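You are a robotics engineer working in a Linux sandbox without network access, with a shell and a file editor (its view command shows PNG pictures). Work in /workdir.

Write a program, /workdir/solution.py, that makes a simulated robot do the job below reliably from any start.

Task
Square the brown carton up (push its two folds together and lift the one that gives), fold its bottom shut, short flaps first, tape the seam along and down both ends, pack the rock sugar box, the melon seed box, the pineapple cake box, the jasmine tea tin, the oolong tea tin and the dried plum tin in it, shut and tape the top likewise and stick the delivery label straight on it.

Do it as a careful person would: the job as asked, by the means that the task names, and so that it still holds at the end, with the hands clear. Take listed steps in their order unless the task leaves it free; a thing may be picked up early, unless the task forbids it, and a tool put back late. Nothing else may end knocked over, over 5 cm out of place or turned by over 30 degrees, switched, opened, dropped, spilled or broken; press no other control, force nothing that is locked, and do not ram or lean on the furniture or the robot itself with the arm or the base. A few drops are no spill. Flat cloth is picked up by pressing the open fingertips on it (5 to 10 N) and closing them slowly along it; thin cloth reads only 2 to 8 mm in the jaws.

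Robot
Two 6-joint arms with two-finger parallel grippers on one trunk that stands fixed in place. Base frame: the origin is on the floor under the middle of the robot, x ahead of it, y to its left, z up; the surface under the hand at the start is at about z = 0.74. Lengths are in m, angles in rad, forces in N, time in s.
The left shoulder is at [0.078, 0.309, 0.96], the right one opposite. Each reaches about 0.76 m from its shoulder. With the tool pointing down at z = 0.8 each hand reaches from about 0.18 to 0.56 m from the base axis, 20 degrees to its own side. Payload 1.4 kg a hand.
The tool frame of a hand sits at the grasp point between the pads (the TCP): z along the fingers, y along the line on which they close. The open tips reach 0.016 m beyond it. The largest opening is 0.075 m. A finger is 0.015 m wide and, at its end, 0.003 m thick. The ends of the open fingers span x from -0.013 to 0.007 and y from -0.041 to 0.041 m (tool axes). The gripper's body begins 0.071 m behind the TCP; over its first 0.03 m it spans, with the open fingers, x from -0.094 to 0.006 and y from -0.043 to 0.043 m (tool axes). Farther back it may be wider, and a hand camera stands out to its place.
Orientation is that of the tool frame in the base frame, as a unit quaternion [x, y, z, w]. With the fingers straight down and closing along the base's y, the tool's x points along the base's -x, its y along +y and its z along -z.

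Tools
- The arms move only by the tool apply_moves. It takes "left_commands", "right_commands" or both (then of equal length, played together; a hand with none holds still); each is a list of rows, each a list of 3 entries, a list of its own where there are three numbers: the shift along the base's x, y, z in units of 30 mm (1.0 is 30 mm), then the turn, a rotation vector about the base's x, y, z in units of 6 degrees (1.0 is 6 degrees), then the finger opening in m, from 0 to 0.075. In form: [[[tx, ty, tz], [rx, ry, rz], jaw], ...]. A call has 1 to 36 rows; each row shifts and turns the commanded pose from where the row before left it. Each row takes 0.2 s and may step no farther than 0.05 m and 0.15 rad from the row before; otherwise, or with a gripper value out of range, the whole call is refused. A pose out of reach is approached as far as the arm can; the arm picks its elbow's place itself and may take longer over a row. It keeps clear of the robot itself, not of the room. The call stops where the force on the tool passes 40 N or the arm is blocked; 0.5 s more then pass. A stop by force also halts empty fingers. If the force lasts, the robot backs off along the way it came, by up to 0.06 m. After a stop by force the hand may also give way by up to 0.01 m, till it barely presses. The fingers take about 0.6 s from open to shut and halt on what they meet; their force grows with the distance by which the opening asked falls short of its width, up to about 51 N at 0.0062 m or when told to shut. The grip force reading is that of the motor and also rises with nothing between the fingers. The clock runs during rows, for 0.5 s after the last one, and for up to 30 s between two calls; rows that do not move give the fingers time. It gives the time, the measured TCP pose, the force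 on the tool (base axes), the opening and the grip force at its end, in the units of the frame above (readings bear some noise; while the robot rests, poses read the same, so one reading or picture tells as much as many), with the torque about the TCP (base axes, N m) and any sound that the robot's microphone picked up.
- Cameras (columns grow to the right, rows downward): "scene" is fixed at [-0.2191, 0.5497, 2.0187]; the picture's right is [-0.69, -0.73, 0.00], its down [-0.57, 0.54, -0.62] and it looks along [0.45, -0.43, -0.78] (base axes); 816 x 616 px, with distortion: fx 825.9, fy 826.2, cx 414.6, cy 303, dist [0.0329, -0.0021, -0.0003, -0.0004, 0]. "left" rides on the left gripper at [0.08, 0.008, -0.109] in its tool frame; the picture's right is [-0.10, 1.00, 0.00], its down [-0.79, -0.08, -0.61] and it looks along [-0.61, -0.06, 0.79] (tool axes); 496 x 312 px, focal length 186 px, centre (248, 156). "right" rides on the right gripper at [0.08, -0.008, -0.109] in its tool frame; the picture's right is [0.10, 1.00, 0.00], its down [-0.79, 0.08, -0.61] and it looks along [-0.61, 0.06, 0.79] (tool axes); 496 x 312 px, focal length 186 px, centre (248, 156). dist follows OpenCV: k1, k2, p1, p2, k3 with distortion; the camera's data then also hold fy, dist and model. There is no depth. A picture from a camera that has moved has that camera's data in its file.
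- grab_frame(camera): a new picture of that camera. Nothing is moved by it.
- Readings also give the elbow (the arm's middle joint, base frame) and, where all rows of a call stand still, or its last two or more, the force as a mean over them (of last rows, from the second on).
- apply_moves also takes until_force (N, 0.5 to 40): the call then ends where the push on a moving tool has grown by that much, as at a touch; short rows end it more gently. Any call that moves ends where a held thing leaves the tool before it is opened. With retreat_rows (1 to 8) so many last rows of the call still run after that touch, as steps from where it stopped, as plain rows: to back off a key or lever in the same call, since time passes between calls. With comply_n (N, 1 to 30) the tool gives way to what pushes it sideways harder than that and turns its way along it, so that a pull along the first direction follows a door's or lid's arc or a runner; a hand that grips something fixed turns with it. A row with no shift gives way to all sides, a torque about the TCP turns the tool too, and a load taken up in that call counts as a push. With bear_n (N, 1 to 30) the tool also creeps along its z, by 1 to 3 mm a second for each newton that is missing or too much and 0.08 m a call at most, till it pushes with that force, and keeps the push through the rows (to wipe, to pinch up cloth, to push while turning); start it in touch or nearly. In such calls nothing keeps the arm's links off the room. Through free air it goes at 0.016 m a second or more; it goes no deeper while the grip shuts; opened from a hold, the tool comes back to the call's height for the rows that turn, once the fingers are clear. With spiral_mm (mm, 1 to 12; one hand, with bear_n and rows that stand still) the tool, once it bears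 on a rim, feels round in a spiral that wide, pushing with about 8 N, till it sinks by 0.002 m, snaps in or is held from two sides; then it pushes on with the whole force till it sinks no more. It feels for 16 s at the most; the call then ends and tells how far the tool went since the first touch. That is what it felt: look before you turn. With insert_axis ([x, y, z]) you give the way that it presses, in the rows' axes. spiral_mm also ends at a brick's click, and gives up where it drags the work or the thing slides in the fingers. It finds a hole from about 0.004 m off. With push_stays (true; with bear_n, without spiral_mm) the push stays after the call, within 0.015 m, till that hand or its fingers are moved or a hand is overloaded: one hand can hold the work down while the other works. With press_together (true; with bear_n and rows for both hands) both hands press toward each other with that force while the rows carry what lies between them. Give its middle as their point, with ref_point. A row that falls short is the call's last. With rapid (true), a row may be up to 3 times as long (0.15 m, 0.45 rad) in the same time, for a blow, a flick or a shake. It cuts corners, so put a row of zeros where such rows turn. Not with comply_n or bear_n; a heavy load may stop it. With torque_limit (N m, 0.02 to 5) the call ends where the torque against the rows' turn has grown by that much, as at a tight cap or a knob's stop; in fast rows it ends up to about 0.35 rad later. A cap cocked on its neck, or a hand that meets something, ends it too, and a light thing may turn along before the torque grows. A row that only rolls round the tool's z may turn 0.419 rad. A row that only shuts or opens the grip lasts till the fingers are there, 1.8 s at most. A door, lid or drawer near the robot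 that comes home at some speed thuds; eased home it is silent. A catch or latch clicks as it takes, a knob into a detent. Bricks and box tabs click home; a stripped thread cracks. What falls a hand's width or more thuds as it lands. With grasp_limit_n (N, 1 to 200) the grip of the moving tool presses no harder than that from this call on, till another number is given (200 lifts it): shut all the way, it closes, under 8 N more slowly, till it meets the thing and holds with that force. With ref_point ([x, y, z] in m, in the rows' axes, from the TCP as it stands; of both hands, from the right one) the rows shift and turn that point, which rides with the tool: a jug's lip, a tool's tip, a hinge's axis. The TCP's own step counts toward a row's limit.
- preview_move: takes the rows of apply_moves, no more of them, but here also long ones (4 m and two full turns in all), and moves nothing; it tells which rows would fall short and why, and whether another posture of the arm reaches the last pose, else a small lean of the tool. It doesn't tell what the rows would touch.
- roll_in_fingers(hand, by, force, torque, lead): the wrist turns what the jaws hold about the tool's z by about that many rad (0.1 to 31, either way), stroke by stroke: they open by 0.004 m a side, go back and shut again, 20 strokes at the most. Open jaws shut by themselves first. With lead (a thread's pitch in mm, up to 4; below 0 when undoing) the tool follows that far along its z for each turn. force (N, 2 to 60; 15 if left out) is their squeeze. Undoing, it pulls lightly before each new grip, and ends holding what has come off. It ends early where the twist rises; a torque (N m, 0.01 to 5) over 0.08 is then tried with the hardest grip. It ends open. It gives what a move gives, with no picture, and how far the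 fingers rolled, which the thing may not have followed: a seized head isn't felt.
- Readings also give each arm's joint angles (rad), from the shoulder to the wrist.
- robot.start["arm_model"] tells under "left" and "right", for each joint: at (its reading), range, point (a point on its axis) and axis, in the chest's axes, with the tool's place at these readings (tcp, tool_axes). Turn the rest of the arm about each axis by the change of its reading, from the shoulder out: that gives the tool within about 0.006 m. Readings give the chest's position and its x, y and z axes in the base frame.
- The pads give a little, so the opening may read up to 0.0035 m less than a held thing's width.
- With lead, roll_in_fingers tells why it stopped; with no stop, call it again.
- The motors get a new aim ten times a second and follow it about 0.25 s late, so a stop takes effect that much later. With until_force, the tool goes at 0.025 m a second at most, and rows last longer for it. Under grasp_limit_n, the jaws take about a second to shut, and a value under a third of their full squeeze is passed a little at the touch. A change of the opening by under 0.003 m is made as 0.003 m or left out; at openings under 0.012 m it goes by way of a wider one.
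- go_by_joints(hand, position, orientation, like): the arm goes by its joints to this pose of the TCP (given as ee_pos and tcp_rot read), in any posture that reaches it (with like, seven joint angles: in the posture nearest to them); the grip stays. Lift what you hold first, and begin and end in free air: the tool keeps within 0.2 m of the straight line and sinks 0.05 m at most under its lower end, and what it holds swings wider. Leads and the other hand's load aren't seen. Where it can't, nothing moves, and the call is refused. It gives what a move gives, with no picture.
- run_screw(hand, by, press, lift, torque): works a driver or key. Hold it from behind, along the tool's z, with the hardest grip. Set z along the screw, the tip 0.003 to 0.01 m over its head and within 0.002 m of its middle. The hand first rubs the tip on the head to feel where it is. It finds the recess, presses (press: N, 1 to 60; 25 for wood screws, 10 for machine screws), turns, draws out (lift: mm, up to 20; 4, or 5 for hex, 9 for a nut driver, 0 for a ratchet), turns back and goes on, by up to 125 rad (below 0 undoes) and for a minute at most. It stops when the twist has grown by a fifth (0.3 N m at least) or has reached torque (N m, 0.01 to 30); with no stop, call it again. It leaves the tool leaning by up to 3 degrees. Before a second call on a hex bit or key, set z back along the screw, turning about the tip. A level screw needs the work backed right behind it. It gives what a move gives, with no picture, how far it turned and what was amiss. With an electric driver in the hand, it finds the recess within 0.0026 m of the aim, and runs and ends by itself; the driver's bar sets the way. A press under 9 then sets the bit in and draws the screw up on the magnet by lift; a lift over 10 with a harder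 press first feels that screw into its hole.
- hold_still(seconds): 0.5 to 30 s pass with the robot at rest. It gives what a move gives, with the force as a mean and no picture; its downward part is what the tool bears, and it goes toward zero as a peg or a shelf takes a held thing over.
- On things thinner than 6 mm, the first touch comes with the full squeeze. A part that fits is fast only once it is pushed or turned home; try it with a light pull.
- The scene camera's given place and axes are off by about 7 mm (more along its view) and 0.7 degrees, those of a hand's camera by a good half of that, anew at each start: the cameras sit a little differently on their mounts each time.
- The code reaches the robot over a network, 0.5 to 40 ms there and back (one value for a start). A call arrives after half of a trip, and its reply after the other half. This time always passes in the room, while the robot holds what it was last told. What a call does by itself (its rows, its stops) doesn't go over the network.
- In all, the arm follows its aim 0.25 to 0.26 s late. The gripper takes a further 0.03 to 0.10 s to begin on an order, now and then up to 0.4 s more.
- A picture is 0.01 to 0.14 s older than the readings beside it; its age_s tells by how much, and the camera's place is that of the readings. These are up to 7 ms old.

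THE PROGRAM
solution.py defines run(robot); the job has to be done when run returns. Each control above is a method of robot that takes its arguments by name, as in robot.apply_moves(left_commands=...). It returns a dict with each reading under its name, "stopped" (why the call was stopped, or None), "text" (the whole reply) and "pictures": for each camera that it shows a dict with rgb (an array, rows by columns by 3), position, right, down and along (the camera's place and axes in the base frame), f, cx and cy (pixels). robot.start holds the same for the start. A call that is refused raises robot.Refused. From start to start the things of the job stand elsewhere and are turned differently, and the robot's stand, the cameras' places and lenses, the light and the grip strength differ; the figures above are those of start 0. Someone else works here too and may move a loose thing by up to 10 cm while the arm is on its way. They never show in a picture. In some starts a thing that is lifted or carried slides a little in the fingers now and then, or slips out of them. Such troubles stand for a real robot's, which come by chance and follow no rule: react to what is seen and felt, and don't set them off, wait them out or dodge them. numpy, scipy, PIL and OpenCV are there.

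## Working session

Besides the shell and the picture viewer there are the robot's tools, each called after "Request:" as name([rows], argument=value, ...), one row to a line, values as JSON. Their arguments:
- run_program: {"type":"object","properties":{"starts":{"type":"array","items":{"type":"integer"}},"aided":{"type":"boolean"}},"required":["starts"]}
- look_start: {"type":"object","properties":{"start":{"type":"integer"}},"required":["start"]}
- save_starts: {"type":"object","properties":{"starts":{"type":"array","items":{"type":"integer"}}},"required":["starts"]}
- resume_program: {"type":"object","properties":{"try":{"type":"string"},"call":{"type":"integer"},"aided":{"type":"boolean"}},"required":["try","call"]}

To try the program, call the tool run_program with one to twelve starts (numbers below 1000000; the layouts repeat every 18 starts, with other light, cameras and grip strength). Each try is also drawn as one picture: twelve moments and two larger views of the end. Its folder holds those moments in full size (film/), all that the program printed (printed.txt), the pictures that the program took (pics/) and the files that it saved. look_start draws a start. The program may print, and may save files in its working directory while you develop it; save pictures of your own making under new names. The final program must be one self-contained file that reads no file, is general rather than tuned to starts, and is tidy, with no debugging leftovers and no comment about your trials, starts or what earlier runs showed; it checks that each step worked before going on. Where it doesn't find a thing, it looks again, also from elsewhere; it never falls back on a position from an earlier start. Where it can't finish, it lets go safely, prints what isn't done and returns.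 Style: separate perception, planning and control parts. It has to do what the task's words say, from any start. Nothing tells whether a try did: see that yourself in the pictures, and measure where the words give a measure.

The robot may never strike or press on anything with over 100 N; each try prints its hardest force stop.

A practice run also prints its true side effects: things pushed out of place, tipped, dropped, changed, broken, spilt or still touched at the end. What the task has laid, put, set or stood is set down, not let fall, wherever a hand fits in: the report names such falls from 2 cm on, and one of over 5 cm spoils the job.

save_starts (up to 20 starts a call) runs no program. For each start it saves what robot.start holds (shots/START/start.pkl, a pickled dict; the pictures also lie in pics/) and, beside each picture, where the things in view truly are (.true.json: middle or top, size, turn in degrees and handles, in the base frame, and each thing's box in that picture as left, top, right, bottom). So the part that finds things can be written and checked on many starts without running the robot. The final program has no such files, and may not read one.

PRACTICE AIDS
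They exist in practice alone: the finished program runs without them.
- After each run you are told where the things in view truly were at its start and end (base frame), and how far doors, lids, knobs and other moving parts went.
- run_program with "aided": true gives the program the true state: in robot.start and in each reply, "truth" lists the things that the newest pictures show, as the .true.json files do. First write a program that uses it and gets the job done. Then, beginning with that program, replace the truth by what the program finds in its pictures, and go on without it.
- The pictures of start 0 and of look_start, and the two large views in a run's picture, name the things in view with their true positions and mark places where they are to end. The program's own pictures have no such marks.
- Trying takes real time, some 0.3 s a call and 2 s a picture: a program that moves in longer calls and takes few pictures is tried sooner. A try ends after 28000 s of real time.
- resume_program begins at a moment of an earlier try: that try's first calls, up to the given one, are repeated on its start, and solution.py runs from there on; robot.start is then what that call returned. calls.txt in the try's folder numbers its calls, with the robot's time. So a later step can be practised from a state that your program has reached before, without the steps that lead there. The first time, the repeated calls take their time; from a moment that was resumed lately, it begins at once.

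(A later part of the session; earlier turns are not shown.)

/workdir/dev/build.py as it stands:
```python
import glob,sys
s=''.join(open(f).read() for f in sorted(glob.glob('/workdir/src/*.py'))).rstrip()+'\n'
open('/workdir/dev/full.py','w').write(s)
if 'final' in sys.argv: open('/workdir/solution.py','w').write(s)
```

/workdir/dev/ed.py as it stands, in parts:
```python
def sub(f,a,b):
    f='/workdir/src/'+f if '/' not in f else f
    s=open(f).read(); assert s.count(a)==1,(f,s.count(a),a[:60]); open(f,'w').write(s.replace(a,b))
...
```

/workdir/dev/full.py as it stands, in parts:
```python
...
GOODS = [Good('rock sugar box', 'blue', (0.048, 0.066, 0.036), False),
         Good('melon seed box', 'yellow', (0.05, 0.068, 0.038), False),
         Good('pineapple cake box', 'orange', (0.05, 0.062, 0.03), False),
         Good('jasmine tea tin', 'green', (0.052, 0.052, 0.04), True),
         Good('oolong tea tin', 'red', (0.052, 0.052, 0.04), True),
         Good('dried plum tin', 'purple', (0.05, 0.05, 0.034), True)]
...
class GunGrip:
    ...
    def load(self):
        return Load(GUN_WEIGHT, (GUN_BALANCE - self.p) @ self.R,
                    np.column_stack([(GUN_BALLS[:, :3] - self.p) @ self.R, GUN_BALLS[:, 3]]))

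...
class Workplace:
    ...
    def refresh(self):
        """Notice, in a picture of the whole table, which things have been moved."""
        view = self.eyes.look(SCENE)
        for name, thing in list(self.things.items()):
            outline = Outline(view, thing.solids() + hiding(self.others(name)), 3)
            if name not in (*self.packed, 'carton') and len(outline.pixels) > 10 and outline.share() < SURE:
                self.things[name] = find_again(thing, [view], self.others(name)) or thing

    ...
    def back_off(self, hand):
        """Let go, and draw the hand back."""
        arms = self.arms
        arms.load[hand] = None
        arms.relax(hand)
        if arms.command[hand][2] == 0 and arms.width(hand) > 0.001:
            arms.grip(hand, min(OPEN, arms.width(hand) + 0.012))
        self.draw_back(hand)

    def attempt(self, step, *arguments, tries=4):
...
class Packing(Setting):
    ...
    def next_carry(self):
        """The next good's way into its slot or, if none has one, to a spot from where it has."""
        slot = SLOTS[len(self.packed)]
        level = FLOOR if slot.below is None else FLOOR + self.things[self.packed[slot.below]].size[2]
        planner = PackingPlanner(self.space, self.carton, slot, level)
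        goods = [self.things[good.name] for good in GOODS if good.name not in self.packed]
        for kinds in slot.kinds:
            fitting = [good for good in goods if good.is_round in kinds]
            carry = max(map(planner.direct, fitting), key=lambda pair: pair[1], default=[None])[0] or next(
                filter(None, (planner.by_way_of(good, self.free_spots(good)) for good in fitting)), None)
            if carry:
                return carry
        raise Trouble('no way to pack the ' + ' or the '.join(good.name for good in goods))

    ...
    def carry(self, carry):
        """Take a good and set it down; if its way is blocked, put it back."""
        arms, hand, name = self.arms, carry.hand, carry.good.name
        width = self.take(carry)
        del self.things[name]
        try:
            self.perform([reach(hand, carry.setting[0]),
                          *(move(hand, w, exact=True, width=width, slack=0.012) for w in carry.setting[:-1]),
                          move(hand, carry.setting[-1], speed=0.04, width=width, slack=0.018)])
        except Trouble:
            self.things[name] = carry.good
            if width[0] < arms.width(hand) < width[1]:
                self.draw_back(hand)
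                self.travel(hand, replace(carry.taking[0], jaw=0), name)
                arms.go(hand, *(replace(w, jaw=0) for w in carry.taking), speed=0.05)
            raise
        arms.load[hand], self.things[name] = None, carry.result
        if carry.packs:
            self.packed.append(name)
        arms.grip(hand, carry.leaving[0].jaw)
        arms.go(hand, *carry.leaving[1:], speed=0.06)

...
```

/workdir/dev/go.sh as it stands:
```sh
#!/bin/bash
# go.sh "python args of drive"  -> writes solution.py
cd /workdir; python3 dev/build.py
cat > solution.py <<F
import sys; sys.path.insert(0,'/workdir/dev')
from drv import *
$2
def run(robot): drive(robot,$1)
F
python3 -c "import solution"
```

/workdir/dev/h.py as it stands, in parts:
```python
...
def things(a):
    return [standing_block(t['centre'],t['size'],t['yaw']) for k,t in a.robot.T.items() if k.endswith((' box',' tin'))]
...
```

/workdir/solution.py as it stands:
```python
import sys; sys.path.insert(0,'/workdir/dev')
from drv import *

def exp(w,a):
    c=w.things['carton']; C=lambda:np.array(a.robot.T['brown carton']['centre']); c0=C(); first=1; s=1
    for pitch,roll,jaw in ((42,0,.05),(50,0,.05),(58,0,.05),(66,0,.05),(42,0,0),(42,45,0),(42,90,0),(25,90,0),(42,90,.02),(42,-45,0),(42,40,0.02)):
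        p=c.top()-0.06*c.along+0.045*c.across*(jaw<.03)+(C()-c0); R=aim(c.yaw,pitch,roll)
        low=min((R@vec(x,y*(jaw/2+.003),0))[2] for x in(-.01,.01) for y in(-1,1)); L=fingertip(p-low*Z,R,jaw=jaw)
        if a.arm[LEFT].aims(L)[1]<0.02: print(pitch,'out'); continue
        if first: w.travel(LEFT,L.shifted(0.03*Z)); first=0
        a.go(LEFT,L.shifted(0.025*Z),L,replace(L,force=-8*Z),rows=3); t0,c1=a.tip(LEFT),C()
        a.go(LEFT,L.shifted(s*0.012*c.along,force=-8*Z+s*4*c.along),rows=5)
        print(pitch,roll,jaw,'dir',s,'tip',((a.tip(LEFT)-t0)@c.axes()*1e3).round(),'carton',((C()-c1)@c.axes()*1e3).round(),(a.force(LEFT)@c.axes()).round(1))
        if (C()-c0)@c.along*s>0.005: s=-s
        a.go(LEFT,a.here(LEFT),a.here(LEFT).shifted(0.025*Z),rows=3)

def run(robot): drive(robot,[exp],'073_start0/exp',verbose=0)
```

```bash
cd /workdir; cat src/f1_carton.py src/f2_flaps.py
```

```text
# ======================================================================================
# Planning: opening the carton and moving it about
# ======================================================================================

# The angle of the right wall, and the push along it that keeps the carton opening.
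SQUEEZE = [(0, 15), (2, 27), (6, 28), (10, 27), (15, 25), (20, 22), (30, 15), (42, 12), (54, 10), (66, 10), (78, 10),
           (90, 10), (100, 9)]


def between(a, b, step=0.03):
    """A thing on its way from one place to another, the ends included."""
    spin = wrap(b.yaw - a.yaw)
    count = 2 + int(max(norm(b.place - a.place) / step, abs(spin) / 10))
    return [replace(a, place=a.place + (b.place - a.place) * t, yaw=a.yaw + spin * t) for t in np.linspace(0, 1, count)]


def moved_to(thing, goal):
    return replace(thing, place=goal.place, yaw=goal.yaw)


def riding(waypoint, a, b):
    """A waypoint that goes along with a thing from one place to another."""
    return waypoint.turned(turn(Z, b.yaw - a.yaw), a.place).shifted(b.place - a.place)


def inward(hand, yaw, lean, slant):
    """Tool frame with the fingers down, leaning toward the other hand along yaw and slanting away from the robot."""
    return aim(yaw + 90, 90 - slant) @ turn(X, SIDE[hand] * lean)


def sliding(flat, goal):
    """Ways to slide the flat carton to a goal, with a fingertip bearing on each half."""
    for slant, lean in itertools.product((10, 25), (15, 30)):
        top = {hand: pressing(flat.place - SIDE[hand] * 0.11 * heading(flat.yaw) + flat.size[2] * Z,
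                              inward(hand, flat.yaw, lean, slant), 0) for hand in SIDE}
        end = {hand: riding(top[hand], flat, goal) for hand in SIDE}
        drag = {hand: 2.2 * (end[hand].p - top[hand].p) / max(0.02, norm(end[hand].p - top[hand].p)) for hand in SIDE}
        yield [*(reach(hand, top[hand].shifted(0.07 * Z)) for hand in SIDE),
               both({hand: w.shifted(0.01 * Z) for hand, w in top.items()}),
               both({hand: replace(w, force=-5 * Z) for hand, w in top.items()}, rows=3),
               both(*({hand: replace(riding(w, flat, c), force=drag[hand] - 5 * Z) for hand, w in top.items()}
                      for c in between(flat, goal)), speed=0.05, rows=2, after=goal),
               both(end, {hand: w.shifted(0.07 * Z) for hand, w in end.items()}, rows=3)]


def squaring(flat, start=0.0):
    """Ways to push the two folds together, lift the right one and bend the creases well past square.

    The carton may stand open by some angle at the start.
    """
    along, ahead, corner = heading(flat.yaw), heading(flat.yaw + 90), flat.fold(RIGHT) - 0.15 * heading(flat.yaw)
    swept = (standing_block(flat.place - 0.02 * along, (0.41, flat.size[1], 0.16), flat.yaw),
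             standing_block(flat.fold(LEFT) - 0.055 * along, (0.11, flat.size[1], 0.11), flat.yaw, TABLE + 0.05))

    def out(angle):
        return cos(angle) * along + sin(angle) * Z

    for offset, slant in itertools.product((0, -0.03, 0.03), (20, 32)):
        def lifting(angle, push):
            R = inward(RIGHT, flat.yaw, -np.interp(angle, [20, 90], [0, 15]), slant + min(angle, 90) / 18)
            tip = corner + 0.15 * out(angle) + offset * ahead + np.interp(angle, [0, 10, 90], [0.007, -0.004, -0.004]) * Z
            force = -push * out(angle) + min(2.7, 0.2 * angle) * out(angle + 90)
            return fingertip(tip + np.interp(angle, [20, 90], [0.004, 0.009]) * along, R, force)

        def squeezing(angle, push):
            right = lifting(angle, push)
            against = max(0, -right.force @ along)
            return {LEFT: replace(stop, force=0.85 * against * along - (3 + against / 3) * Z), RIGHT: right}

        def bending(angle, push):
            return pressing(corner + 0.153 * out(angle) - 0.1 * along + BOARD * Z,
                            inward(LEFT, flat.yaw, 48, slant), push)

        stop = pressing(flat.fold(LEFT) - 0.008 * along + offset * ahead, inward(LEFT, flat.yaw, 32, slant - 10), 0)
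        beside = {LEFT: stop.shifted(0.008 * Z), RIGHT: lifting(start, 0).shifted((0.012 + start / 4000) * along)}
        clear = stop.shifted(0.21 * Z - 0.03 * along)
        yield [*(reach(hand, beside[hand].shifted(0.07 * Z)) for hand in SIDE),
               both(beside, exact=True, swept=swept),
               both(squeezing(start, 3), rows=4),
               both(*(squeezing(*stage) for stage in SQUEEZE if stage[0] >= start), rows=4, after=flat.opened(90)),
               move(LEFT, stop.shifted(0.004 * Z), stop.shifted(0.05 * Z - 0.025 * along), clear,
                    bending(90, 0).shifted(0.03 * Z), bending(90, 0), speed=0.1),
               move(LEFT, bending(90, 7), rows=4),
               both(*({LEFT: bending(angle, 7), RIGHT: lifting(angle + 6, 2)} for angle in (100, 110)),
                    rows=4, after=flat.opened(110)),
               both(*({LEFT: bending(angle, 6), RIGHT: lifting(110, 0).shifted(far * out(40))}
                      for angle, far in ((120, 0.02), (130, 0.05), (137, 0.08))), rows=4, hold=12, after=flat.opened(135)),
               move(LEFT, bending(130, 3), bending(115, 2), bending(100, 1), bending(90, 0), bending(85, 0).shifted(0.05 * Z),
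                    rows=3, after=flat.opened(85))]


def dragging(carton, goal):
    """Ways to pinch an upright long flap and slide the carton to a goal."""
    way = between(carton, goal)
    for pitch, along, side, flip, hand in itertools.product((85, 65, 45), (0, -0.06, 0.06), LONG_FLAPS, (0, 180), SIDE):
        if carton.flaps[side] < 20:
            grasp = on_flap(carton, side, Waypoint(carton.hinge(side)[0] + (FLAP - 0.015) * Z + along * carton.along,
                                                   aim(carton.yaw + flip, pitch), 0.04))
            end = riding(grasp, carton, goal)
            yield [reach(hand, grasp.shifted(0.07 * Z)), move(hand, grasp), pinch_card(hand, grasp),
                   move(hand, *(replace(riding(grasp, carton, c), jaw=0, force=0.5 * Z) for c in way), speed=0.06,
                        after=goal, swept=[c.hull() for c in way[1:]]),
                   release(hand, end), move(hand, end.shifted(0.07 * Z))]


def squeezed(point, yaw, lean, slant, push, gap=0.0, lift=0.0, skew=NONE):
    """Both hands with their fingertips at the carton's ends, level with a point in its middle but for a skew."""
    return {hand: fingertip(point - SIDE[hand] * ((HALF_LENGTH + 0.005 + gap) * heading(yaw) + skew),
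                            inward(hand, yaw, lean, slant), SIDE[hand] * push * heading(yaw) + lift * Z) for hand in SIDE}


def shoving(carton, goal):
    """Ways to slide the carton to a goal between the fingertips of both hands."""
    way, height = between(carton, goal), carton.middle()[2] - TABLE + 0.01
    push = 7 if carton.taped and not carton.lying else 4.5
    for lean, slant in itertools.product((35, 22), (20, 0, 40)):
        def at(c, share, gap=0.0, up=0.0):
            return squeezed(c.point(up=height + up), c.yaw, lean, slant, share * push, gap)

        yield [*(reach(hand, at(carton, 0, 0.025, 0.05)[hand]) for hand in SIDE),
               both(at(carton, 0, 0.015), at(carton, 1), rows=3),
               both(*(at(c, 1) for c in way), at(goal, 1), rows=2, after=goal, swept=[c.hull() for c in way[1:]]),
               both(at(goal, 0, 0.02), at(goal, 0, 0.025, 0.05), rows=2)]


def shifting(carton, goal):
    """Ways to slide the carton to a goal, whatever its shape."""
    if isinstance(carton, FlatCarton):
        return sliding(carton, goal)
    return itertools.chain(() if carton.lying else dragging(carton, goal), shoving(carton, goal))


def rolling(carton):
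    """Ways to take the carton between the fingertips at its centre of mass and roll it over its far edge.

    The hands turn it through most of the way in the air; the table takes it round the rest.
    """
    grip, hull = carton.balance(), carton.hull()
    high, back = grip[2] - TABLE, ((hull.corners() - grip) @ carton.across).max()
    radius, start = math.hypot(back, high), azimuth((-back, high))
    after = replace(carton, lying=False) if carton.lying else replace(carton, lying=True, taped=True, flaps=UNFOLDED)
    bear = 2 if after.taped else 1      # the open flaps take less
    for drift, lean, first in itertools.product((0, -0.02, -0.04), (42, 33), (65, 55)):
        def at(point, turned, push, gap=0.0, lift=0.0):
            """An untaped carton tends to fold up again; a skewed grip holds it square."""
            skew = (0 if after.taped else 0.007) * (cos(turned) * Z + sin(turned) * carton.across)
            return squeezed(point, carton.yaw, lean, max(5, first - turned), push, gap, lift, skew)

        spin, edge = first - 5, at_height(grip, TABLE) + (drift - high) * carton.across
        arc = {turned: edge + radius * (cos(start - turned) * carton.across + sin(start - turned) * Z)
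               for turned in (spin, (spin + 90) / 2, 90)}
        after = replace(after, place=at_height(after.place + arc[90] - after.balance(), TABLE))
        through_air = [at(at_height(grip + (arc[spin] - grip) * t, TABLE + radius * sin(start - spin * t) + 0.008),
                          spin * t, 9, lift=0.7) for t in np.linspace(0.2, 1, 5)]
        over_edge = [at(arc[turned], turned, 9, lift=-bear) for turned in (*arc, 90)]
        upper = standing_block(grip + drift / 2 * carton.across, (0.23, 2 * radius, 0.2), carton.yaw, TABLE + 0.09)
        yield [*(reach(hand, at(grip + 0.07 * Z, 15, 0, 0.035)[hand]) for hand in SIDE),
               both(at(grip, 0, 0, 0.012), exact=True),
               both(at(grip, 0, 3), at(grip, 0, 9), rows=3, slack=0.012),
               both(*through_air, *over_edge, speed=0.06, rows=3, after=after, swept=(upper, after.hull())),
               both(at(arc[90], 90, 0), at(arc[90], 90, 0, 0.015), rows=3),
               both(at(arc[90] + 0.07 * Z, first - 25, 0, 0.04))]


# ======================================================================================
# Planning: the flaps
# ======================================================================================

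# A flap's angle, with the push on a short flap or the torque on a long one that takes it there.
SHORT_PUSH = [(0, 1), (10, 3), (20, 4), (30, 5), (45, 5), (60, 5), (75, 5), (92, 5), (110, 5), (125, 5), (135, 6)]
LONG_TWIST = [(0, 0), (10, 0.3), (20, 0.45), (35, 0.4), (50, 0.3), (65, 0.28), (75, 0.25)]


def on_flap(carton, side, waypoint, angle=None):
    """A waypoint that is given for an upright flap, turned with that flap."""
    hinge, way, _ = carton.hinge(side)
    return waypoint.turned(turn(way, -(carton.flaps[side] if angle is None else angle)), hinge)


def bracing(carton, hand):
    """Ways to steady the carton by its near flap: the legs that take hold and those that let go."""
    for pitch, flip in itertools.product((50, 70, 35, 95), (0, 180)):
        along = SIDE[hand] * carton.along
        grasp = on_flap(carton, NEAR, Waypoint(carton.hinge(NEAR)[0] + 0.05 * Z - 0.06 * along,
                                               aim(azimuth(along), pitch, flip), 0.05))
        above = grasp.turned(turn(carton.along, 12), grasp.p).shifted(0.052 * Z - 0.02 * along)
        yield ([reach(hand, above), move(hand, grasp), pinch_card(hand, grasp),
                move(hand, replace(grasp, jaw=0, force=-3 * Z), rows=3)],
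               [move(hand, replace(grasp, jaw=0), rows=2), release(hand, grasp), move(hand, above)])


def folding_short(carton, side, farthest):
    """Ways to push a short flap in with the hand on its side, near the wall that the other hand steadies."""
    square = replace(carton, shear=90)
    result = riding_wall(square, carton).with_flaps(**{side: 0.6 * farthest})
    for (take_hold, let_go), slant in itertools.product(bracing(carton, OTHER[side]), (20, 30, None)):
        def pushing(angle, push, lean=None, radius=0.06):
            stance = riding_wall(replace(carton, shear=np.interp(angle, [0, 30], [carton.shear, 90])), carton)
            hinge, way, into = stance.hinge(side)
            out, onward = cos(angle) * Z + sin(angle) * into, cos(angle) * into - sin(angle) * Z
            tip = hinge + SIDE[side] * np.interp(angle, [45, 75], [0.05, 0.026]) * way + radius * out - 0.005 * onward
            lean = np.interp(angle, [30, 60, 110], [30, 18, 4]) if lean is None else lean
            if slant is None:
                return fingertip(tip - 0.006 * onward, aim(azimuth(SIDE[side] * carton.along), 68 - 0.8 * lean), push * onward)
            return fingertip(tip, inward(side, carton.yaw, lean, slant - np.interp(angle, [40, 90], [0, 15])), push * onward)

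        yield [*take_hold, reach(side, pushing(-30, 0, 30, 0.095)), move(side, pushing(-20, 0)),
               move(side, *(pushing(*stage) for stage in SHORT_PUSH if stage[0] <= farthest), rows=4,
                    hold=7, after=result.with_flaps(**{side: farthest})),
               move(side, *(pushing(angle, 0) for angle in (100, 70, 40) if angle < farthest),
                    pushing(25, 0, 30, 0.1), rows=2, after=result),
               *let_go]


def riding_wall(carton, before):
    """The carton shifted so that its near wall is where it was before."""
    return replace(carton, place=carton.place + before.wall(NEAR)[0] - carton.wall(NEAR)[0])


def keeping_down(carton, side):
    """Ways for the right fingertip to keep a folded flap out of the way: the legs that press it, and the last."""
    hinge, _, into = carton.hinge(side)
    if side == RIGHT:
        spot, low, push, clear = hinge - 0.036 * carton.across, 95, 3, 0.075
        holds = ((0, 85), (180, 60), (0, 70), (180, 80))
    else:
        spot, low, push, clear = hinge + 0.085 * carton.along, 86, 7, 0.035
        holds = ((0, 75), (0, 62), (0, 52))
    first = min(carton.flaps[side], 75)
    for flip, pitch in holds:
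        def down(angle, share, up=0.0):
            return pressing(spot + 0.052 * (cos(angle) * Z + sin(angle) * into) + (0.002 + up) * Z,
                            aim(carton.yaw + flip, pitch), share * push)

        yield ([reach(RIGHT, down(first, 0, clear)),
                move(RIGHT, down(first, 0, 0.012), down((first + low) / 2, 0.6), down(low, 1), rows=4,
                     after=carton.with_flaps(**{side: 88}))],
               move(RIGHT, down(low - 10, 0), down(first, 0, clear), rows=3))


def folding_long(carton, side):
    """Ways to pinch a long flap at its left end and fold it, while the flap in its way is kept down."""
    kept = RIGHT if side == FAR else FAR
    hinge, way, _ = carton.hinge(side)
    for (press, leave), pitch in itertools.product(keeping_down(carton, kept), (20, 28, 36)):
        grasp = Waypoint(hinge - 0.089 * carton.along + 0.046 * Z, aim(carton.yaw, pitch), 0.04)

        def folded(angle, torque=0.0, push=6.0, jaw=0.0):
            return replace(on_flap(carton, side, grasp, angle), jaw=jaw, force=-push * Z, point=hinge, torque=-torque * way)

        def state(angle):
            return carton.with_flaps(**{side: angle, kept: 88})

        taken, loose = on_flap(carton, side, grasp), folded(45, 0, 0, 0.025)
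        yield [reach(LEFT, taken.shifted(0.04 * Z - 0.065 * carton.along)),
               move(LEFT, taken.shifted(0.015 * Z - 0.05 * carton.along), taken), pinch_card(LEFT, taken), *press,
               move(LEFT, *(folded(*stage) for stage in LONG_TWIST if stage[0] >= min(carton.flaps[side] - 5, 75)),
                    rows=4, hold=4, width=(0.0005, 0.008), slack=0.025, after=state(75)),
               move(LEFT, replace(loose, jaw=0), rows=6, after=state(45)), release(LEFT, loose),
               move(LEFT, loose.shifted(0.01 * Z - 0.06 * carton.along), loose.shifted(0.06 * Z - 0.07 * carton.along)),
               replace(leave, after=state(42).with_flaps(far=42 if side == FAR else 50))]
```

```bash
cd /workdir; cat src/f5_goods.py src/f3_tape.py
```

```text
# ======================================================================================
# Planning: the goods
# ======================================================================================

FLOOR = TABLE + 2 * BOARD + 0.001           # of the taped carton
GOOD_WEIGHT = 0.6
PADS = vec(-0.003, 0, 0.006)                # where the fingers hold a good, in the tool frame


@dataclass
class Slot:
    """A place in the carton, the pitch at which a hand fits there, and the earlier slot that it stands on.

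    The kinds tell, best first, whether tins (True) or boxes (False) are to go there.
    """
    along: float
    side: int
    pitch: float
    kinds: tuple
    below: int = None


# The left end stays empty, so that its flap can be bent in far enough to stay down.
SLOTS = [*(Slot(0.072, side, 42, ({True},)) for side in (1, -1)),
         *(Slot(0.01, side, 83, ({False}, {True})) for side in (1, -1)),
         *(Slot(0.072, side, 42, ({True, False},), below) for below, side in enumerate((1, -1)))]


@dataclass
class Carry:
    """How one hand takes a good, sets it down and leaves it, and how the good then stands."""
    hand: str
    good: Good
    taking: list
    setting: list
    leaving: list
    result: Good
    packs: bool = False


def width_across(good, grasp):
    return good.size[int(abs(grasp.R[:, 1] @ heading(good.yaw)) < 0.7)]


def grasps(good, pitches, either_side=False):
    """Ways to take a good by its upper half, each a waypoint above it and one at it."""
    turns = range(0, 360, 20) if good.is_round else (90, 270, 0, 180) if either_side else (90, 270)
    for spin, pitch in itertools.product(turns, pitches):
        R = aim(good.yaw + spin, pitch)
        grasp = Waypoint(good.place + (good.size[2] - 0.011) * Z - R @ PADS, R)
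        grasp.jaw = min(OPEN, width_across(good, grasp) + 0.02)
        yield [grasp.shifted(0.06 * Z), grasp]


def held(good, grasp):
    """A good as the load of the hand that has taken it."""
    solid = good.solids()[0].moved(grasp.R.T, -grasp.R.T @ grasp.p)
    corners = solid.middle + solid.shape.corners[::1 + 2 * good.is_round] @ solid.axes.T
    return Load(GOOD_WEIGHT, solid.middle, np.vstack([np.column_stack([corners, 0 * corners[:, 0]]), [*solid.middle, 0.02]]))


def lowered(load, R, point, level):
    """The waypoint with the pads over a point and the load's lowest corner at a level."""
    return Waypoint(at_height(point - R @ PADS, level - (load.balls[:-1, :3] @ R[2]).min()), R)


def into_carton(hand, good, taking, carton, slot, level, flip):
    """The hand is almost as wide as the carton: it goes in along the middle, then leans to one side."""
    load, jaw = held(good, taking[-1]), width_across(good, taking[-1]) + 0.006
    R = aim(carton.yaw + flip, slot.pitch)
    leaning = R @ turn(X, -15 * slot.side * cos(flip))
    down = [lowered(load, R, carton.point(slot.along), carton.top()[2] + FLAP + 0.025),
            lowered(load, R, carton.point(slot.along), level + 0.055),
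            lowered(load, leaning, carton.point(slot.along, 0.028 * slot.side), level + 0.046),
            lowered(load, leaning, carton.point(slot.along, 0.032 * slot.side), level)]
    out = [down[3], down[3].shifted(0.03 * Z - 0.008 * slot.side * carton.across), down[1], down[0]]
    result = replace(good, place=at_height(carton.point(slot.along, 0.038 * slot.side), level), yaw=carton.yaw + 90)
    return Carry(hand, good, taking, down, [replace(w, jaw=jaw) for w in out], result, True)


def entering(carton, slot, level):
    """Ways for a hand to get in and out of a slot, with a tin as a sample."""
    sample = replace(GOODS[3], place=carton.place)
    for hand, flip in itertools.product((RIGHT, LEFT), (0, 180) if slot.pitch > 80 else (0,)):
        carry = into_carton(hand, sample, next(grasps(sample, [slot.pitch])), carton, slot, level, flip)
        yield [reach(hand, waypoint) for waypoint in carry.leaving]


def onto_table(hand, good, taking, result):
    down = [replace(riding(w, good, result), jaw=0) for w in taking]
    return Carry(hand, good, taking, down, [replace(w, jaw=taking[0].jaw) for w in down[::-1]], result)


class PackingPlanner:
    """Finds the next move toward filling a slot. space(hand, *without) tells what is in a hand's way."""

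    def __init__(self, space, carton, slot, level):
        self.space, self.carton, self.slot, self.level = space, carton, slot, level
        self.entries = []
        for legs in entering(carton, slot, level):
            hand, way = next(iter(legs[0].chains)), [w for leg in legs for (w,) in leg.chains.values()]
            if merit(space(hand, *NAMES[3:]), way, True) > 0:
                self.entries.append((hand, 180 * int(way[-1].R[:, 1] @ carton.across < 0)))

    def direct(self, good):
        """The best way to put a good straight into the slot, and its score; None if there is none."""
        top, best = 0.1, None
        for hand, flip in self.entries:
            space = self.space(hand, good.name)
            for tilt in (0, 7, -7, -13):
                for taking in grasps(good, [self.slot.pitch + tilt]) if top < 0.5 - abs(tilt) / 80 else ():
                    score = min(0.5, merit(space, taking[::-1], True)) - abs(tilt) / 80
                    if score > top:
                        top, best = score, into_carton(hand, good, taking, self.carton, self.slot, self.level, flip)
        return best, top

    def by_way_of(self, good, spots):
        """A way to set a good down on one of the spots, from where it can go straight into the slot."""
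        takings = [(hand, taking) for hand in SIDE for space in [self.space(hand, good.name)]
                   for taking in grasps(good, (85, 70, 58, 48, 40), True) if merit(space, taking[::-1], True) > 0.2]
        takings.sort(key=lambda option: width_across(good, option[1][1]))
        spaces = {hand: self.space(hand, good.name) for hand in SIDE}
        for spot, yaw in itertools.product(spots if takings else (), range(0, 360, 30)):
            result = replace(good, place=spot, yaw=yaw)
            if any(merit(spaces[hand], taking[::-1], True) > 0.4 for hand, _ in self.entries
                   for taking in grasps(result, [self.slot.pitch])):
                for hand, taking in takings:
                    carry = onto_table(hand, good, taking, result)
                    if merit(spaces[hand], carry.leaving, True) > 0.4:
                        return carry
        return None


# ======================================================================================
# Planning: the tape gun
# ======================================================================================

GUN_WEIGHT, GUN_BALANCE = 4.3, vec(0.03, 0.005, 0)
GUN_BALLS = np.array([[*(GUN_ROLL + 0.026 * heading(a)), 0.03] for a in range(0, 360, 60)]
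                     + [[u, -0.0185, 0, 0.016] for u in (-0.14, -0.115, -0.09)]
                     + [[0.105, -0.02, 0, 0.029], [0.128, -0.037, 0, 0.026]])
ROLLER_RADIUS, HANDLE_WIDTH = 0.011, (0.015, 0.026)


@dataclass
class GunGrip:
    """How the right hand holds the gun: the pose of the tool in the gun's frame."""
    p: np.ndarray
    R: np.ndarray

    def load(self):
        return Load(GUN_WEIGHT, (GUN_BALANCE - self.p) @ self.R,
                    np.column_stack([(GUN_BALLS[:, :3] - self.p) @ self.R, GUN_BALLS[:, 3]]))

    def waypoint(self, p, R, **details):
        """The hand's waypoint for a pose of the gun."""
        return Waypoint(p + R @ self.p, R @ self.R, **details)

    def gun_pose(self, p, R):
        return p - R @ self.R.T @ self.p, R @ self.R.T

    def rolling(self, roller, onward, rise, force=NONE):
        """Waypoint for the roller's place, the level way that it goes and the handle's angle above that way."""
        head, side = -cos(rise) * onward - sin(rise) * Z, np.cross(Z, onward)
        R = np.column_stack([head, np.cross(side, head), side])
        return self.waypoint(roller - R @ GUN_ROLLER, R, force=force, point=roller)


# For taping, the hand's camera has to be on the side of the gun's head.
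TAPING_GRIP = GunGrip(vec(-0.046, -0.0185, -0.008), aim(180, 100))


def taking_gun(gun):
    """Ways to grip the gun for taping; the jaws may turn it a little as they shut."""
    for spin in (0, 6, 12):
        grasp = TAPING_GRIP.waypoint(*gun.pose(), jaw=0.06)
        after = replace(gun, yaw=gun.yaw + spin, place=at_height(grasp.p + turn(Z, spin) @ (gun.place - grasp.p), TABLE))
        grasp = riding(grasp, gun, after)
        yield [reach(RIGHT, grasp.shifted(0.085 * Z)), move(RIGHT, grasp.shifted(0.012 * Z), exact=True),
               move(RIGHT, grasp, speed=0.03, exact=True),
               move(RIGHT, replace(grasp, jaw=0), rows=5, width=HANDLE_WIDTH, after=after)]


def nudging_gun(gun, goal):
    """Ways to slide the gun over the table by its handle."""
    way = between(gun, goal)
    for pitch, hold in ((60, -0.058), (46, -0.055), (75, -0.085)):
        grasp = GunGrip(vec(hold, GUN_HANDLE[1], 0), aim(0, pitch)).waypoint(*gun.pose(), jaw=0.05)
        end = riding(grasp, gun, goal)
        yield [reach(RIGHT, grasp.shifted(0.08 * Z)), move(RIGHT, grasp, exact=True),
               move(RIGHT, replace(grasp, jaw=0), rows=4, width=HANDLE_WIDTH),
               move(RIGHT, *(replace(riding(grasp, gun, g), jaw=0, force=Z) for g in way), speed=0.05, rows=2, exact=True,
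                    after=goal, swept=blocks_of(way[1:])),
               release(RIGHT, end), move(RIGHT, end.shifted(0.08 * Z))]


def gun_staging(planner, gun):
    """The nearest place of the gun in which it can be gripped for taping."""
    places = [replace(gun, place=gun.place + vec(x, y, 0), yaw=gun.yaw + spin) for spin in range(0, 91, 10)
              for x in np.arange(-0.12, 0.07, 0.03) for y in np.arange(-0.06, 0.1, 0.03)]
    places.sort(key=lambda place: norm(place.place - gun.place) + 0.002 * (place.yaw - gun.yaw))
    for enough in (0.4, 0.15):
        for place in places:
            if planner.choose(taking_gun(place), place, enough)[0] and (place is places[0] or (
                    planner.table.room_at(place.place)[0] > 0.06 and planner.choose(nudging_gun(gun, place), gun, enough)[0])):
                return gun if place is places[0] else place
    raise Trouble('no way to take the tape gun')


def taping(carton, grip):
    """Ways to tape the seam from right to left, in three parts: up the right end, along the top and down the left end.

    The left hand holds the flaps shut and steadies the carton; each part ends with the tape still whole.
    """
    top, onward = carton.top() + 0.0008 * Z, -carton.along
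    end = HALF_LENGTH + BOARD / 2 + ROLLER_RADIUS
    shut = carton.with_flaps(**SHUT)

    def roller(x, z, rise, forward=0.0, down=0.0):
        return grip.rolling(top + x * onward + z * Z, onward, rise, forward * onward - down * Z)

    for steady, swing, low in itertools.product((GRIPPING_PITCH, 40), (50, 35), (30, 38)):
        def flaps(z, push, jaw=0.05, against=0.0):
            pitch = GRIPPING_PITCH - np.interp(z, [0.02, 0.09], [0, 18])
            return fingertip(top + 0.05 * onward + z * Z, aim(carton.yaw, pitch), -push * Z - against * onward, jaw)

        def edge(push, up=0.0):
            return pressing(top + 0.064 * carton.across + 0.02 * onward + up * Z, aim(carton.yaw - swing, 42), push)

        def brace(push, up=0.0, against=0.0):
            spot = pressing(top + 0.038 * carton.across + 0.03 * onward + up * Z, aim(carton.yaw - swing, steady - 200 * up), push)
            return replace(spot, force=spot.force + against * onward)

        firm = steady == GRIPPING_PITCH
        yield [
            reach(RIGHT, roller(-end - 0.035, 0.03, 100)), move(RIGHT, roller(-end - 0.02, -0.05, 100), exact=True),
            reach(LEFT, flaps(0.09, 0, OPEN)),
            move(LEFT, flaps(0.047, 0, OPEN), flaps(0.035, 3, 0.065, 0.4), flaps(0.02, 8, 0.05, 1), flaps(0.005, 12),
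                 rows=4, slack=0.015, after=shut),
            both(*({LEFT: flaps(0.005, 12, 0.05, max(0, push - 2.5)), RIGHT: roller(-end, z, 100, push)} for z, push in (
                (-0.05, 0), (-0.05, 6), (-0.05, 6), (-0.032, 6), (-0.014, 6), (0.003, 6), (0.003, 1))), rows=4, sound='rip'),
            move(RIGHT, roller(-end, 0.026, 95), roller(-0.1, 0.023, 90), roller(-0.1, ROLLER_RADIUS, 85, 0, 7),
                 *(roller(x, ROLLER_RADIUS, 80, 1, 7) for x in (-0.075, -0.05)), rows=4, sound='rip'),
            move(LEFT, flaps(0.007, 0), flaps(0.05, 0).shifted(0.03 * onward), rows=3),
            move(LEFT, edge(0, 0.04), edge(0), edge(7), rows=4),
            move(RIGHT, *(roller(x, ROLLER_RADIUS, 75, 1, 7) for x in (-0.025, 0, 0.025, 0.05, 0.075)),
                 roller(0.1, ROLLER_RADIUS, 60, 1, 7), rows=4, sound='rip'),
            move(RIGHT, roller(0.108, 0.014, 43, 0, 1), roller(end + 0.013, 0.014, low), roller(end + 0.013, -0.01, low), rows=4),
            move(LEFT, edge(0), edge(0, 0.02), brace(0, 0.02), brace(0), brace(12), rows=3),
            both(*({LEFT: brace(12, 0, (1 + 1.5 * firm) * push / 5), RIGHT: roller(end, z, low, -push * (1 + 0.25 * firm))}
                   for z, push in ((-0.01, 2), (-0.01, 4.6), (-0.028, 4.6), (-0.046, 4.6), (-0.062, 4.6))), rows=4, sound='rip'),
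            move(RIGHT, *(roller(end, -0.062, rise, -4) for rise in (44, 50, 55, 60)), rows=4),
            both({LEFT: brace(12), RIGHT: roller(end + 0.025, -0.055, 52)}, rows=4),
            move(LEFT, brace(0), brace(0, 0.04).shifted(0.025 * carton.across), rows=3)]
```

```bash
cd /workdir; cat src/c_things.py
```

```text
# ======================================================================================
# Models: the things
# ======================================================================================

class Prism:
    """A convex prism about the origin, from its outline (anticlockwise) and its height along z."""

    def __init__(self, outline, height):
        n = len(outline)
        self.corners = np.array([[*p, z] for z in (-height / 2, height / 2) for p in outline])
        along = np.roll(outline, -1, axis=0) - np.asarray(outline)
        self.normals = np.array([unit(vec(d[1], -d[0], 0)) for d in along] + [-Z, Z])
        self.offsets = (self.corners @ self.normals.T).max(axis=0)
        # each edge: its two corners and its two faces
        self.edges = np.array([edge for i in range(n) for edge in (
            (i, (i + 1) % n, i, n), (n + i, n + (i + 1) % n, i, n + 1), (i, n + i, i, (i - 1) % n))])


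@functools.cache
def cuboid(x, y, z):
    return Prism([(-x / 2, -y / 2), (x / 2, -y / 2), (x / 2, y / 2), (-x / 2, y / 2)], z)


@functools.cache
def cylinder(diameter, height):
    return Prism([0.503 * diameter * heading(a)[:2] for a in range(0, 360, 15)], height)


@dataclass
class Solid:
    """A prism in its place. One without a colour is not looked for, it only hides others."""
    shape: Prism
    middle: np.ndarray
    axes: np.ndarray
    colour: str = None

    def block(self):
        return Block(self.middle, self.shape.corners.max(axis=0), self.axes, len(self.shape.corners) > 8)

    def moved(self, R, p):
        return replace(self, middle=p + R @ self.middle, axes=R @ self.axes)

    def reach_of_rays(self, origin, directions):
        """How far each ray goes before it enters; infinite where it misses."""
        normals = self.shape.normals @ self.axes.T
        rate = directions @ normals.T
        crossing = (self.shape.offsets - normals @ (origin - self.middle)) / np.where(rate == 0, 1e-12, rate)
        enter = np.where(rate < 0, crossing, -np.inf).max(axis=1)
        leave = np.where(rate >= 0, crossing, np.inf).min(axis=1)
        return np.where((enter < leave) & (enter > 0), enter, np.inf)


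def solids_of(things):
    return [solid for thing in things for solid in thing.solids()]


def blocks_of(things):
    return [solid.block() for solid in solids_of(things)]


@dataclass
class Good:
    """One of the goods: place is under its middle, and its first size lies along yaw."""
    name: str
    colour: str
    size: tuple
    is_round: bool
    place: np.ndarray = None
    yaw: float = 0.0

    def middle(self):
        return self.place + self.size[2] / 2 * Z

    def solids(self):
        shape = cylinder(*self.size[1:]) if self.is_round else cuboid(*self.size)
        return [Solid(shape, self.middle(), turn(Z, self.yaw), self.colour)]


GOODS = [Good('rock sugar box', 'blue', (0.048, 0.066, 0.036), False),
         Good('melon seed box', 'yellow', (0.05, 0.068, 0.038), False),
         Good('pineapple cake box', 'orange', (0.05, 0.062, 0.03), False),
         Good('jasmine tea tin', 'green', (0.052, 0.052, 0.04), True),
         Good('oolong tea tin', 'red', (0.052, 0.052, 0.04), True),
         Good('dried plum tin', 'purple', (0.05, 0.05, 0.034), True)]

HALF_LENGTH, HALF_WIDTH = 0.1115, 0.0763    # from the middle of the carton to the middles of its walls
BOARD, FLAP = 0.0035, 0.075
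LONG_HINGE, SHORT_HINGE = 0.051, 0.047      # from the middle of the walls' height
NEAR, FAR = 'near', 'far'
SHORT_FLAPS, LONG_FLAPS = (LEFT, RIGHT), (NEAR, FAR)
UNFOLDED, SHUT = (dict.fromkeys(SHORT_FLAPS + LONG_FLAPS, angle) for angle in (0.0, 90.0))


@dataclass
class Carton:
    """The carton, with its length along yaw (to the robot's right) and place under its middle.

    The flaps are those of the end that is worked on: it is up, or toward the robot where the carton
    lies. The other end is taped shut or has its flaps straight. Shear is 90 where it is square.
    """
    place: np.ndarray
    yaw: float
    lying: bool = False
    taped: bool = False
    shear: float = 90.0
    flaps: dict = field(default_factory=UNFOLDED.copy)

    @property
    def along(self):
        return heading(self.yaw)

    @property
    def across(self):
        return heading(self.yaw + 90)

    def point(self, along=0.0, across=0.0, up=0.0):
        return self.place + along * self.along + across * self.across + up * Z

    def axes(self):
        """Its length, its width and the way to the end that is worked on."""
        return np.column_stack([self.along, Z, -self.across] if self.lying else [self.along, self.across, Z])

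    def middle(self):
        if self.lying:
            return self.point(up=HALF_WIDTH * sin(self.shear) + BOARD / 2)
        return self.point(up=LONG_HINGE + (BOARD / 2 if self.taped else FLAP))

    def is_shut(self):
        return bool(min(self.flaps.values()) > 80)

    def balance(self):
        """The centre of mass of the empty carton."""
        return self.middle() + 0.014 * (self.taped - self.is_shut()) * self.axes()[:, 2]

    def top(self):
        """The middle of the seam once the upper flaps are shut."""
        return self.middle() + (LONG_HINGE + BOARD / 2) * Z

    def wall(self, side):
        """The middle of a wall, the way along it and the way inward."""
        length, width, end = self.axes().T
        slant = cos(self.shear) * length + sin(self.shear) * width
        offset, way = {NEAR: (-HALF_WIDTH * slant, length), FAR: (HALF_WIDTH * slant, -length),
                       LEFT: (-HALF_LENGTH * length, -slant), RIGHT: (HALF_LENGTH * length, slant)}[side]
        return self.middle() + offset, way, np.cross(end, way)

    def hinge(self, side):
        """The middle of a flap's crease, the way along it and the way inward."""
        middle, way, inward = self.wall(side)
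        return middle + (LONG_HINGE if side in LONG_FLAPS else SHORT_HINGE) * self.axes()[:, 2], way, inward

    def hull(self):
        upper = FLAP * cos(min(90, *self.flaps.values()))
        lower = 0 if self.taped else FLAP
        half = vec(HALF_LENGTH + HALF_WIDTH * abs(cos(self.shear)), HALF_WIDTH, LONG_HINGE + (upper + lower) / 2)
        return Block(self.middle() + (upper - lower) / 2 * self.axes()[:, 2], half + BOARD / 2, self.axes())

    def flattened(self):
        """The lying carton pressed flat about its left fold."""
        return FlatCarton(self.point(FlatCarton.size[0] / 2 - HALF_LENGTH - HALF_WIDTH * cos(self.shear)), self.yaw)

    def with_flaps(self, **angles):
        return replace(self, flaps={**self.flaps, **angles})

    def solids(self):
        end, solids = self.axes()[:, 2], []
        for side, angle in self.flaps.items():
            middle, way, inward = self.wall(side)
            half, hinge = (HALF_LENGTH, LONG_HINGE) if side in LONG_FLAPS else (HALF_WIDTH, SHORT_HINGE)
            solids.append(Solid(cuboid(2 * half + BOARD, 2 * hinge, BOARD), middle,
                                np.column_stack([way, end, -inward]), 'brown'))
            for sign, fold in ((1, angle), (-1, 90 * self.taped)):
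                out = sign * cos(fold) * end + sin(fold) * inward
                solids.append(Solid(cuboid(2 * half - BOARD, FLAP, BOARD), middle + sign * hinge * end + FLAP / 2 * out,
                                    np.column_stack([way, out, np.cross(way, out)]), 'brown'))
        return solids


@dataclass
class FlatCarton:
    """The carton as it comes, with its two outer folds along yaw from its middle."""
    place: np.ndarray
    yaw: float
    size = (0.37, 2 * (LONG_HINGE + FLAP), 0.01)
    lying, shear = True, 0.0

    def flattened(self):
        return self

    def fold(self, side):
        return self.place - SIDE[side] * self.size[0] / 2 * heading(self.yaw)

    def hull(self):
        return standing_block(self.place, self.size, self.yaw)

    def opened(self, shear):
        """The carton opened up about its left fold."""
        place = self.fold(LEFT) + (HALF_LENGTH + HALF_WIDTH * cos(shear)) * heading(self.yaw)
        return Carton(place, self.yaw, lying=True, shear=shear)

    def solids(self):
        return [Solid(cuboid(*self.size), self.place + self.size[2] / 2 * Z, turn(Z, self.yaw), 'brown')]


LABEL_SIZE = (0.114, 0.076, 0.0004)
LABEL_LEVEL, LABEL_OVERHANG = TABLE + 0.075, 0.03


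@dataclass
class Feeder:
    """The label feeder; place is under the label's middle, and yaw points away from its free end."""
    place: np.ndarray
    yaw: float
    loaded: bool = True

    def free_end(self):
        return at_height(self.place, LABEL_LEVEL) - LABEL_SIZE[0] / 2 * heading(self.yaw)

    def solids(self):
        R = turn(Z, self.yaw)
        body = Solid(cuboid(0.108, 0.119, 0.074), self.place + R @ vec(0.03, 0, 0.037), R, 'dark')
        return [body] + [Solid(cuboid(*LABEL_SIZE), at_height(self.place, LABEL_LEVEL), R, 'white')] * self.loaded


GUN_LEVEL = 0.029                           # half its thickness
GUN_ROLL, GUN_ROLLER = vec(0.0375, 0.0085, 0), vec(0.1425, -0.0515, 0)
GUN_HANDLE = vec(-0.087, -0.0185, 0)


@dataclass
class Gun:
    """The tape gun, lying on its side, with its head toward yaw."""
    place: np.ndarray
    yaw: float

    def pose(self):
        return self.place + GUN_LEVEL * Z, turn(Z, self.yaw)

    def solids(self):
        p, R = self.pose()
        parts = [(cylinder(0.108, 0.05), GUN_ROLL, 'brown'), (cylinder(0.076, 0.002), GUN_ROLL + 0.025 * Z, 'red'),
                 (cuboid(0.128, 0.022, 0.031), GUN_HANDLE, 'red'), (cylinder(0.022, 0.052), GUN_ROLLER, 'dark'),
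                 (cuboid(0.06, 0.04, 0.058), vec(0.11, -0.03, 0), None)]
        return [Solid(shape, p + R @ middle, R, colour) for shape, middle, colour in parts]
```

```bash
cd /workdir; cat dev/ed.py; python3 - <<'E'
import sys; sys.path.insert(0,'dev')
from ed import *
sub('j_pack',"FLOOR + self.things[self.packed[slot.below]].size[2]","FLOOR + self.packed[slot.below].size[2]")
sub('j_pack',"for good in GOODS if good.name not in self.packed]","for good in GOODS if good.name in self.things]")
sub('j_pack',"""        arms.load[hand], self.things[name] = None, carry.result
        if carry.packs:
            self.packed.append(name)
""","""        arms.load[hand] = None
        if carry.packs:
            self.packed.append(carry.result)
        else:
            self.things[name] = carry.result
""")
sub('h_work',"if name not in (*self.packed, 'carton') and","if name != 'carton' and")
E
python3 dev/build.py; time python3 dev/dry.py 073_start0/exp turn_over pack fold_short_flaps tape put_gun_home
```

```text
def sub(f,a,b):
    f='/workdir/src/'+f if '/' not in f else f
    s=open(f).read(); assert s.count(a)==1,(f,s.count(a),a[:60]); open(f,'w').write(s.replace(a,b))
def cut(f,a,z,b):
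    """replace from the start of a up to the start of z (end of file if z is None)"""
    f='/workdir/src/'+f if '/' not in f else f
    s=open(f).read(); assert s.count(a)==1,(f,s.count(a),a[:60]); i=s.index(a); j=len(s) if z is None else s.index(z,i+1); open(f,'w').write(s[:i]+b+s[j:])
073_start0/exp move carton@.43,-.18,-50=1.0; roll carton@.39,-.13,-88=.7; roll carton@.40,-.13,-88=.7; move carton@.39,-.13,-88=.9; r jasmine>; r oolong>; l rock; r rock>; l melon; r melon>; r dried>; l pineapple; r pineapple>; move carton@.41,-.19,-12=.0; TROUBLE no way to move the carton in fold_short_flaps cpu 17Traceback (most recent call last):
  File "<stdin>", line 3, in <module>
  File "/workdir/dev/ed.py", line 3, in sub
    s=open(f).read(); assert s.count(a)==1,(f,s.count(a),a[:60]); open(f,'w').write(s.replace(a,b))
      ~~~~^^^
FileNotFoundError: [Errno 2] No such file or directory: '/workdir/src/j_pack'

real	0m17.335s
user	0m17.504s
sys	0m0.028s
```

```bash
cd /workdir; cat > dev/ed.py <<'E'
def path(f): return f if '/' in f else '/workdir/src/'+f+('' if f.endswith('.py') else '.py')
def sub(f,a,b):
    f=path(f)
    s=open(f).read(); assert s.count(a)==1,(f,s.count(a),a[:60]); open(f,'w').write(s.replace(a,b))
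def cut(f,a,z,b):
    """replace from the start of a up to the start of z (end of file if z is None)"""
    f=path(f)
    s=open(f).read(); assert s.count(a)==1,(f,s.count(a),a[:60]); i=s.index(a); j=len(s) if z is None else s.index(z,i+1); open(f,'w').write(s[:i]+b+s[j:])
E
python3 - <<'E'
import sys; sys.path.insert(0,'dev')
from ed import *
sub('j_pack',"FLOOR + self.things[self.packed[slot.below]].size[2]","FLOOR + self.packed[slot.below].size[2]")
sub('j_pack',"for good in GOODS if good.name not in self.packed]","for good in GOODS if good.name in self.things]")
sub('j_pack',"""        arms.load[hand], self.things[name] = None, carry.result
        if carry.packs:
            self.packed.append(name)
""","""        arms.load[hand] = None
        if carry.packs:
            self.packed.append(carry.result)
        else:
            self.things[name] = carry.result
""")
sub('h_work',"if name not in (*self.packed, 'carton') and","if name != 'carton' and")
E
python3 dev/build.py; time python3 dev/dry.py 073_start0/exp turn_over pack fold_short_flaps tape put_gun_home
```

```text
073_start0/exp move carton@.43,-.18,-50=1.0; roll carton@.39,-.13,-88=.7; roll carton@.40,-.13,-88=.7; move carton@.39,-.13,-88=.9; r jasmine>; r oolong>; l rock; r rock>; l melon; r melon>; r dried>; l pineapple; r pineapple>; move carton@.41,-.19,-12=1.0; fold right flap@.39,-.10,-88=1.0; fold left flap@.39,-.10,-88=1.0; move carton@.39,-.10,-88=.6; fold far flap@.44,-.13,-58=.5; move carton@.44,-.13,-58=.7; fold near flap@.42,-.13,-50=.6; take tape gun@.43,-.60,17=.9; tape seam@.42,-.13,-50=.6; turn tape gun@.42,-.59,23=1.0 cpu 22
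real	0m21.898s
user	0m22.036s
sys	0m0.042s
```

```bash
cd /workdir; dev/go.sh "['turn_over','pack','fold_short_flaps','tape','put_gun_home'],'073_start0/exp',verbose=1,tries=3"
```

```text
(no output)
```

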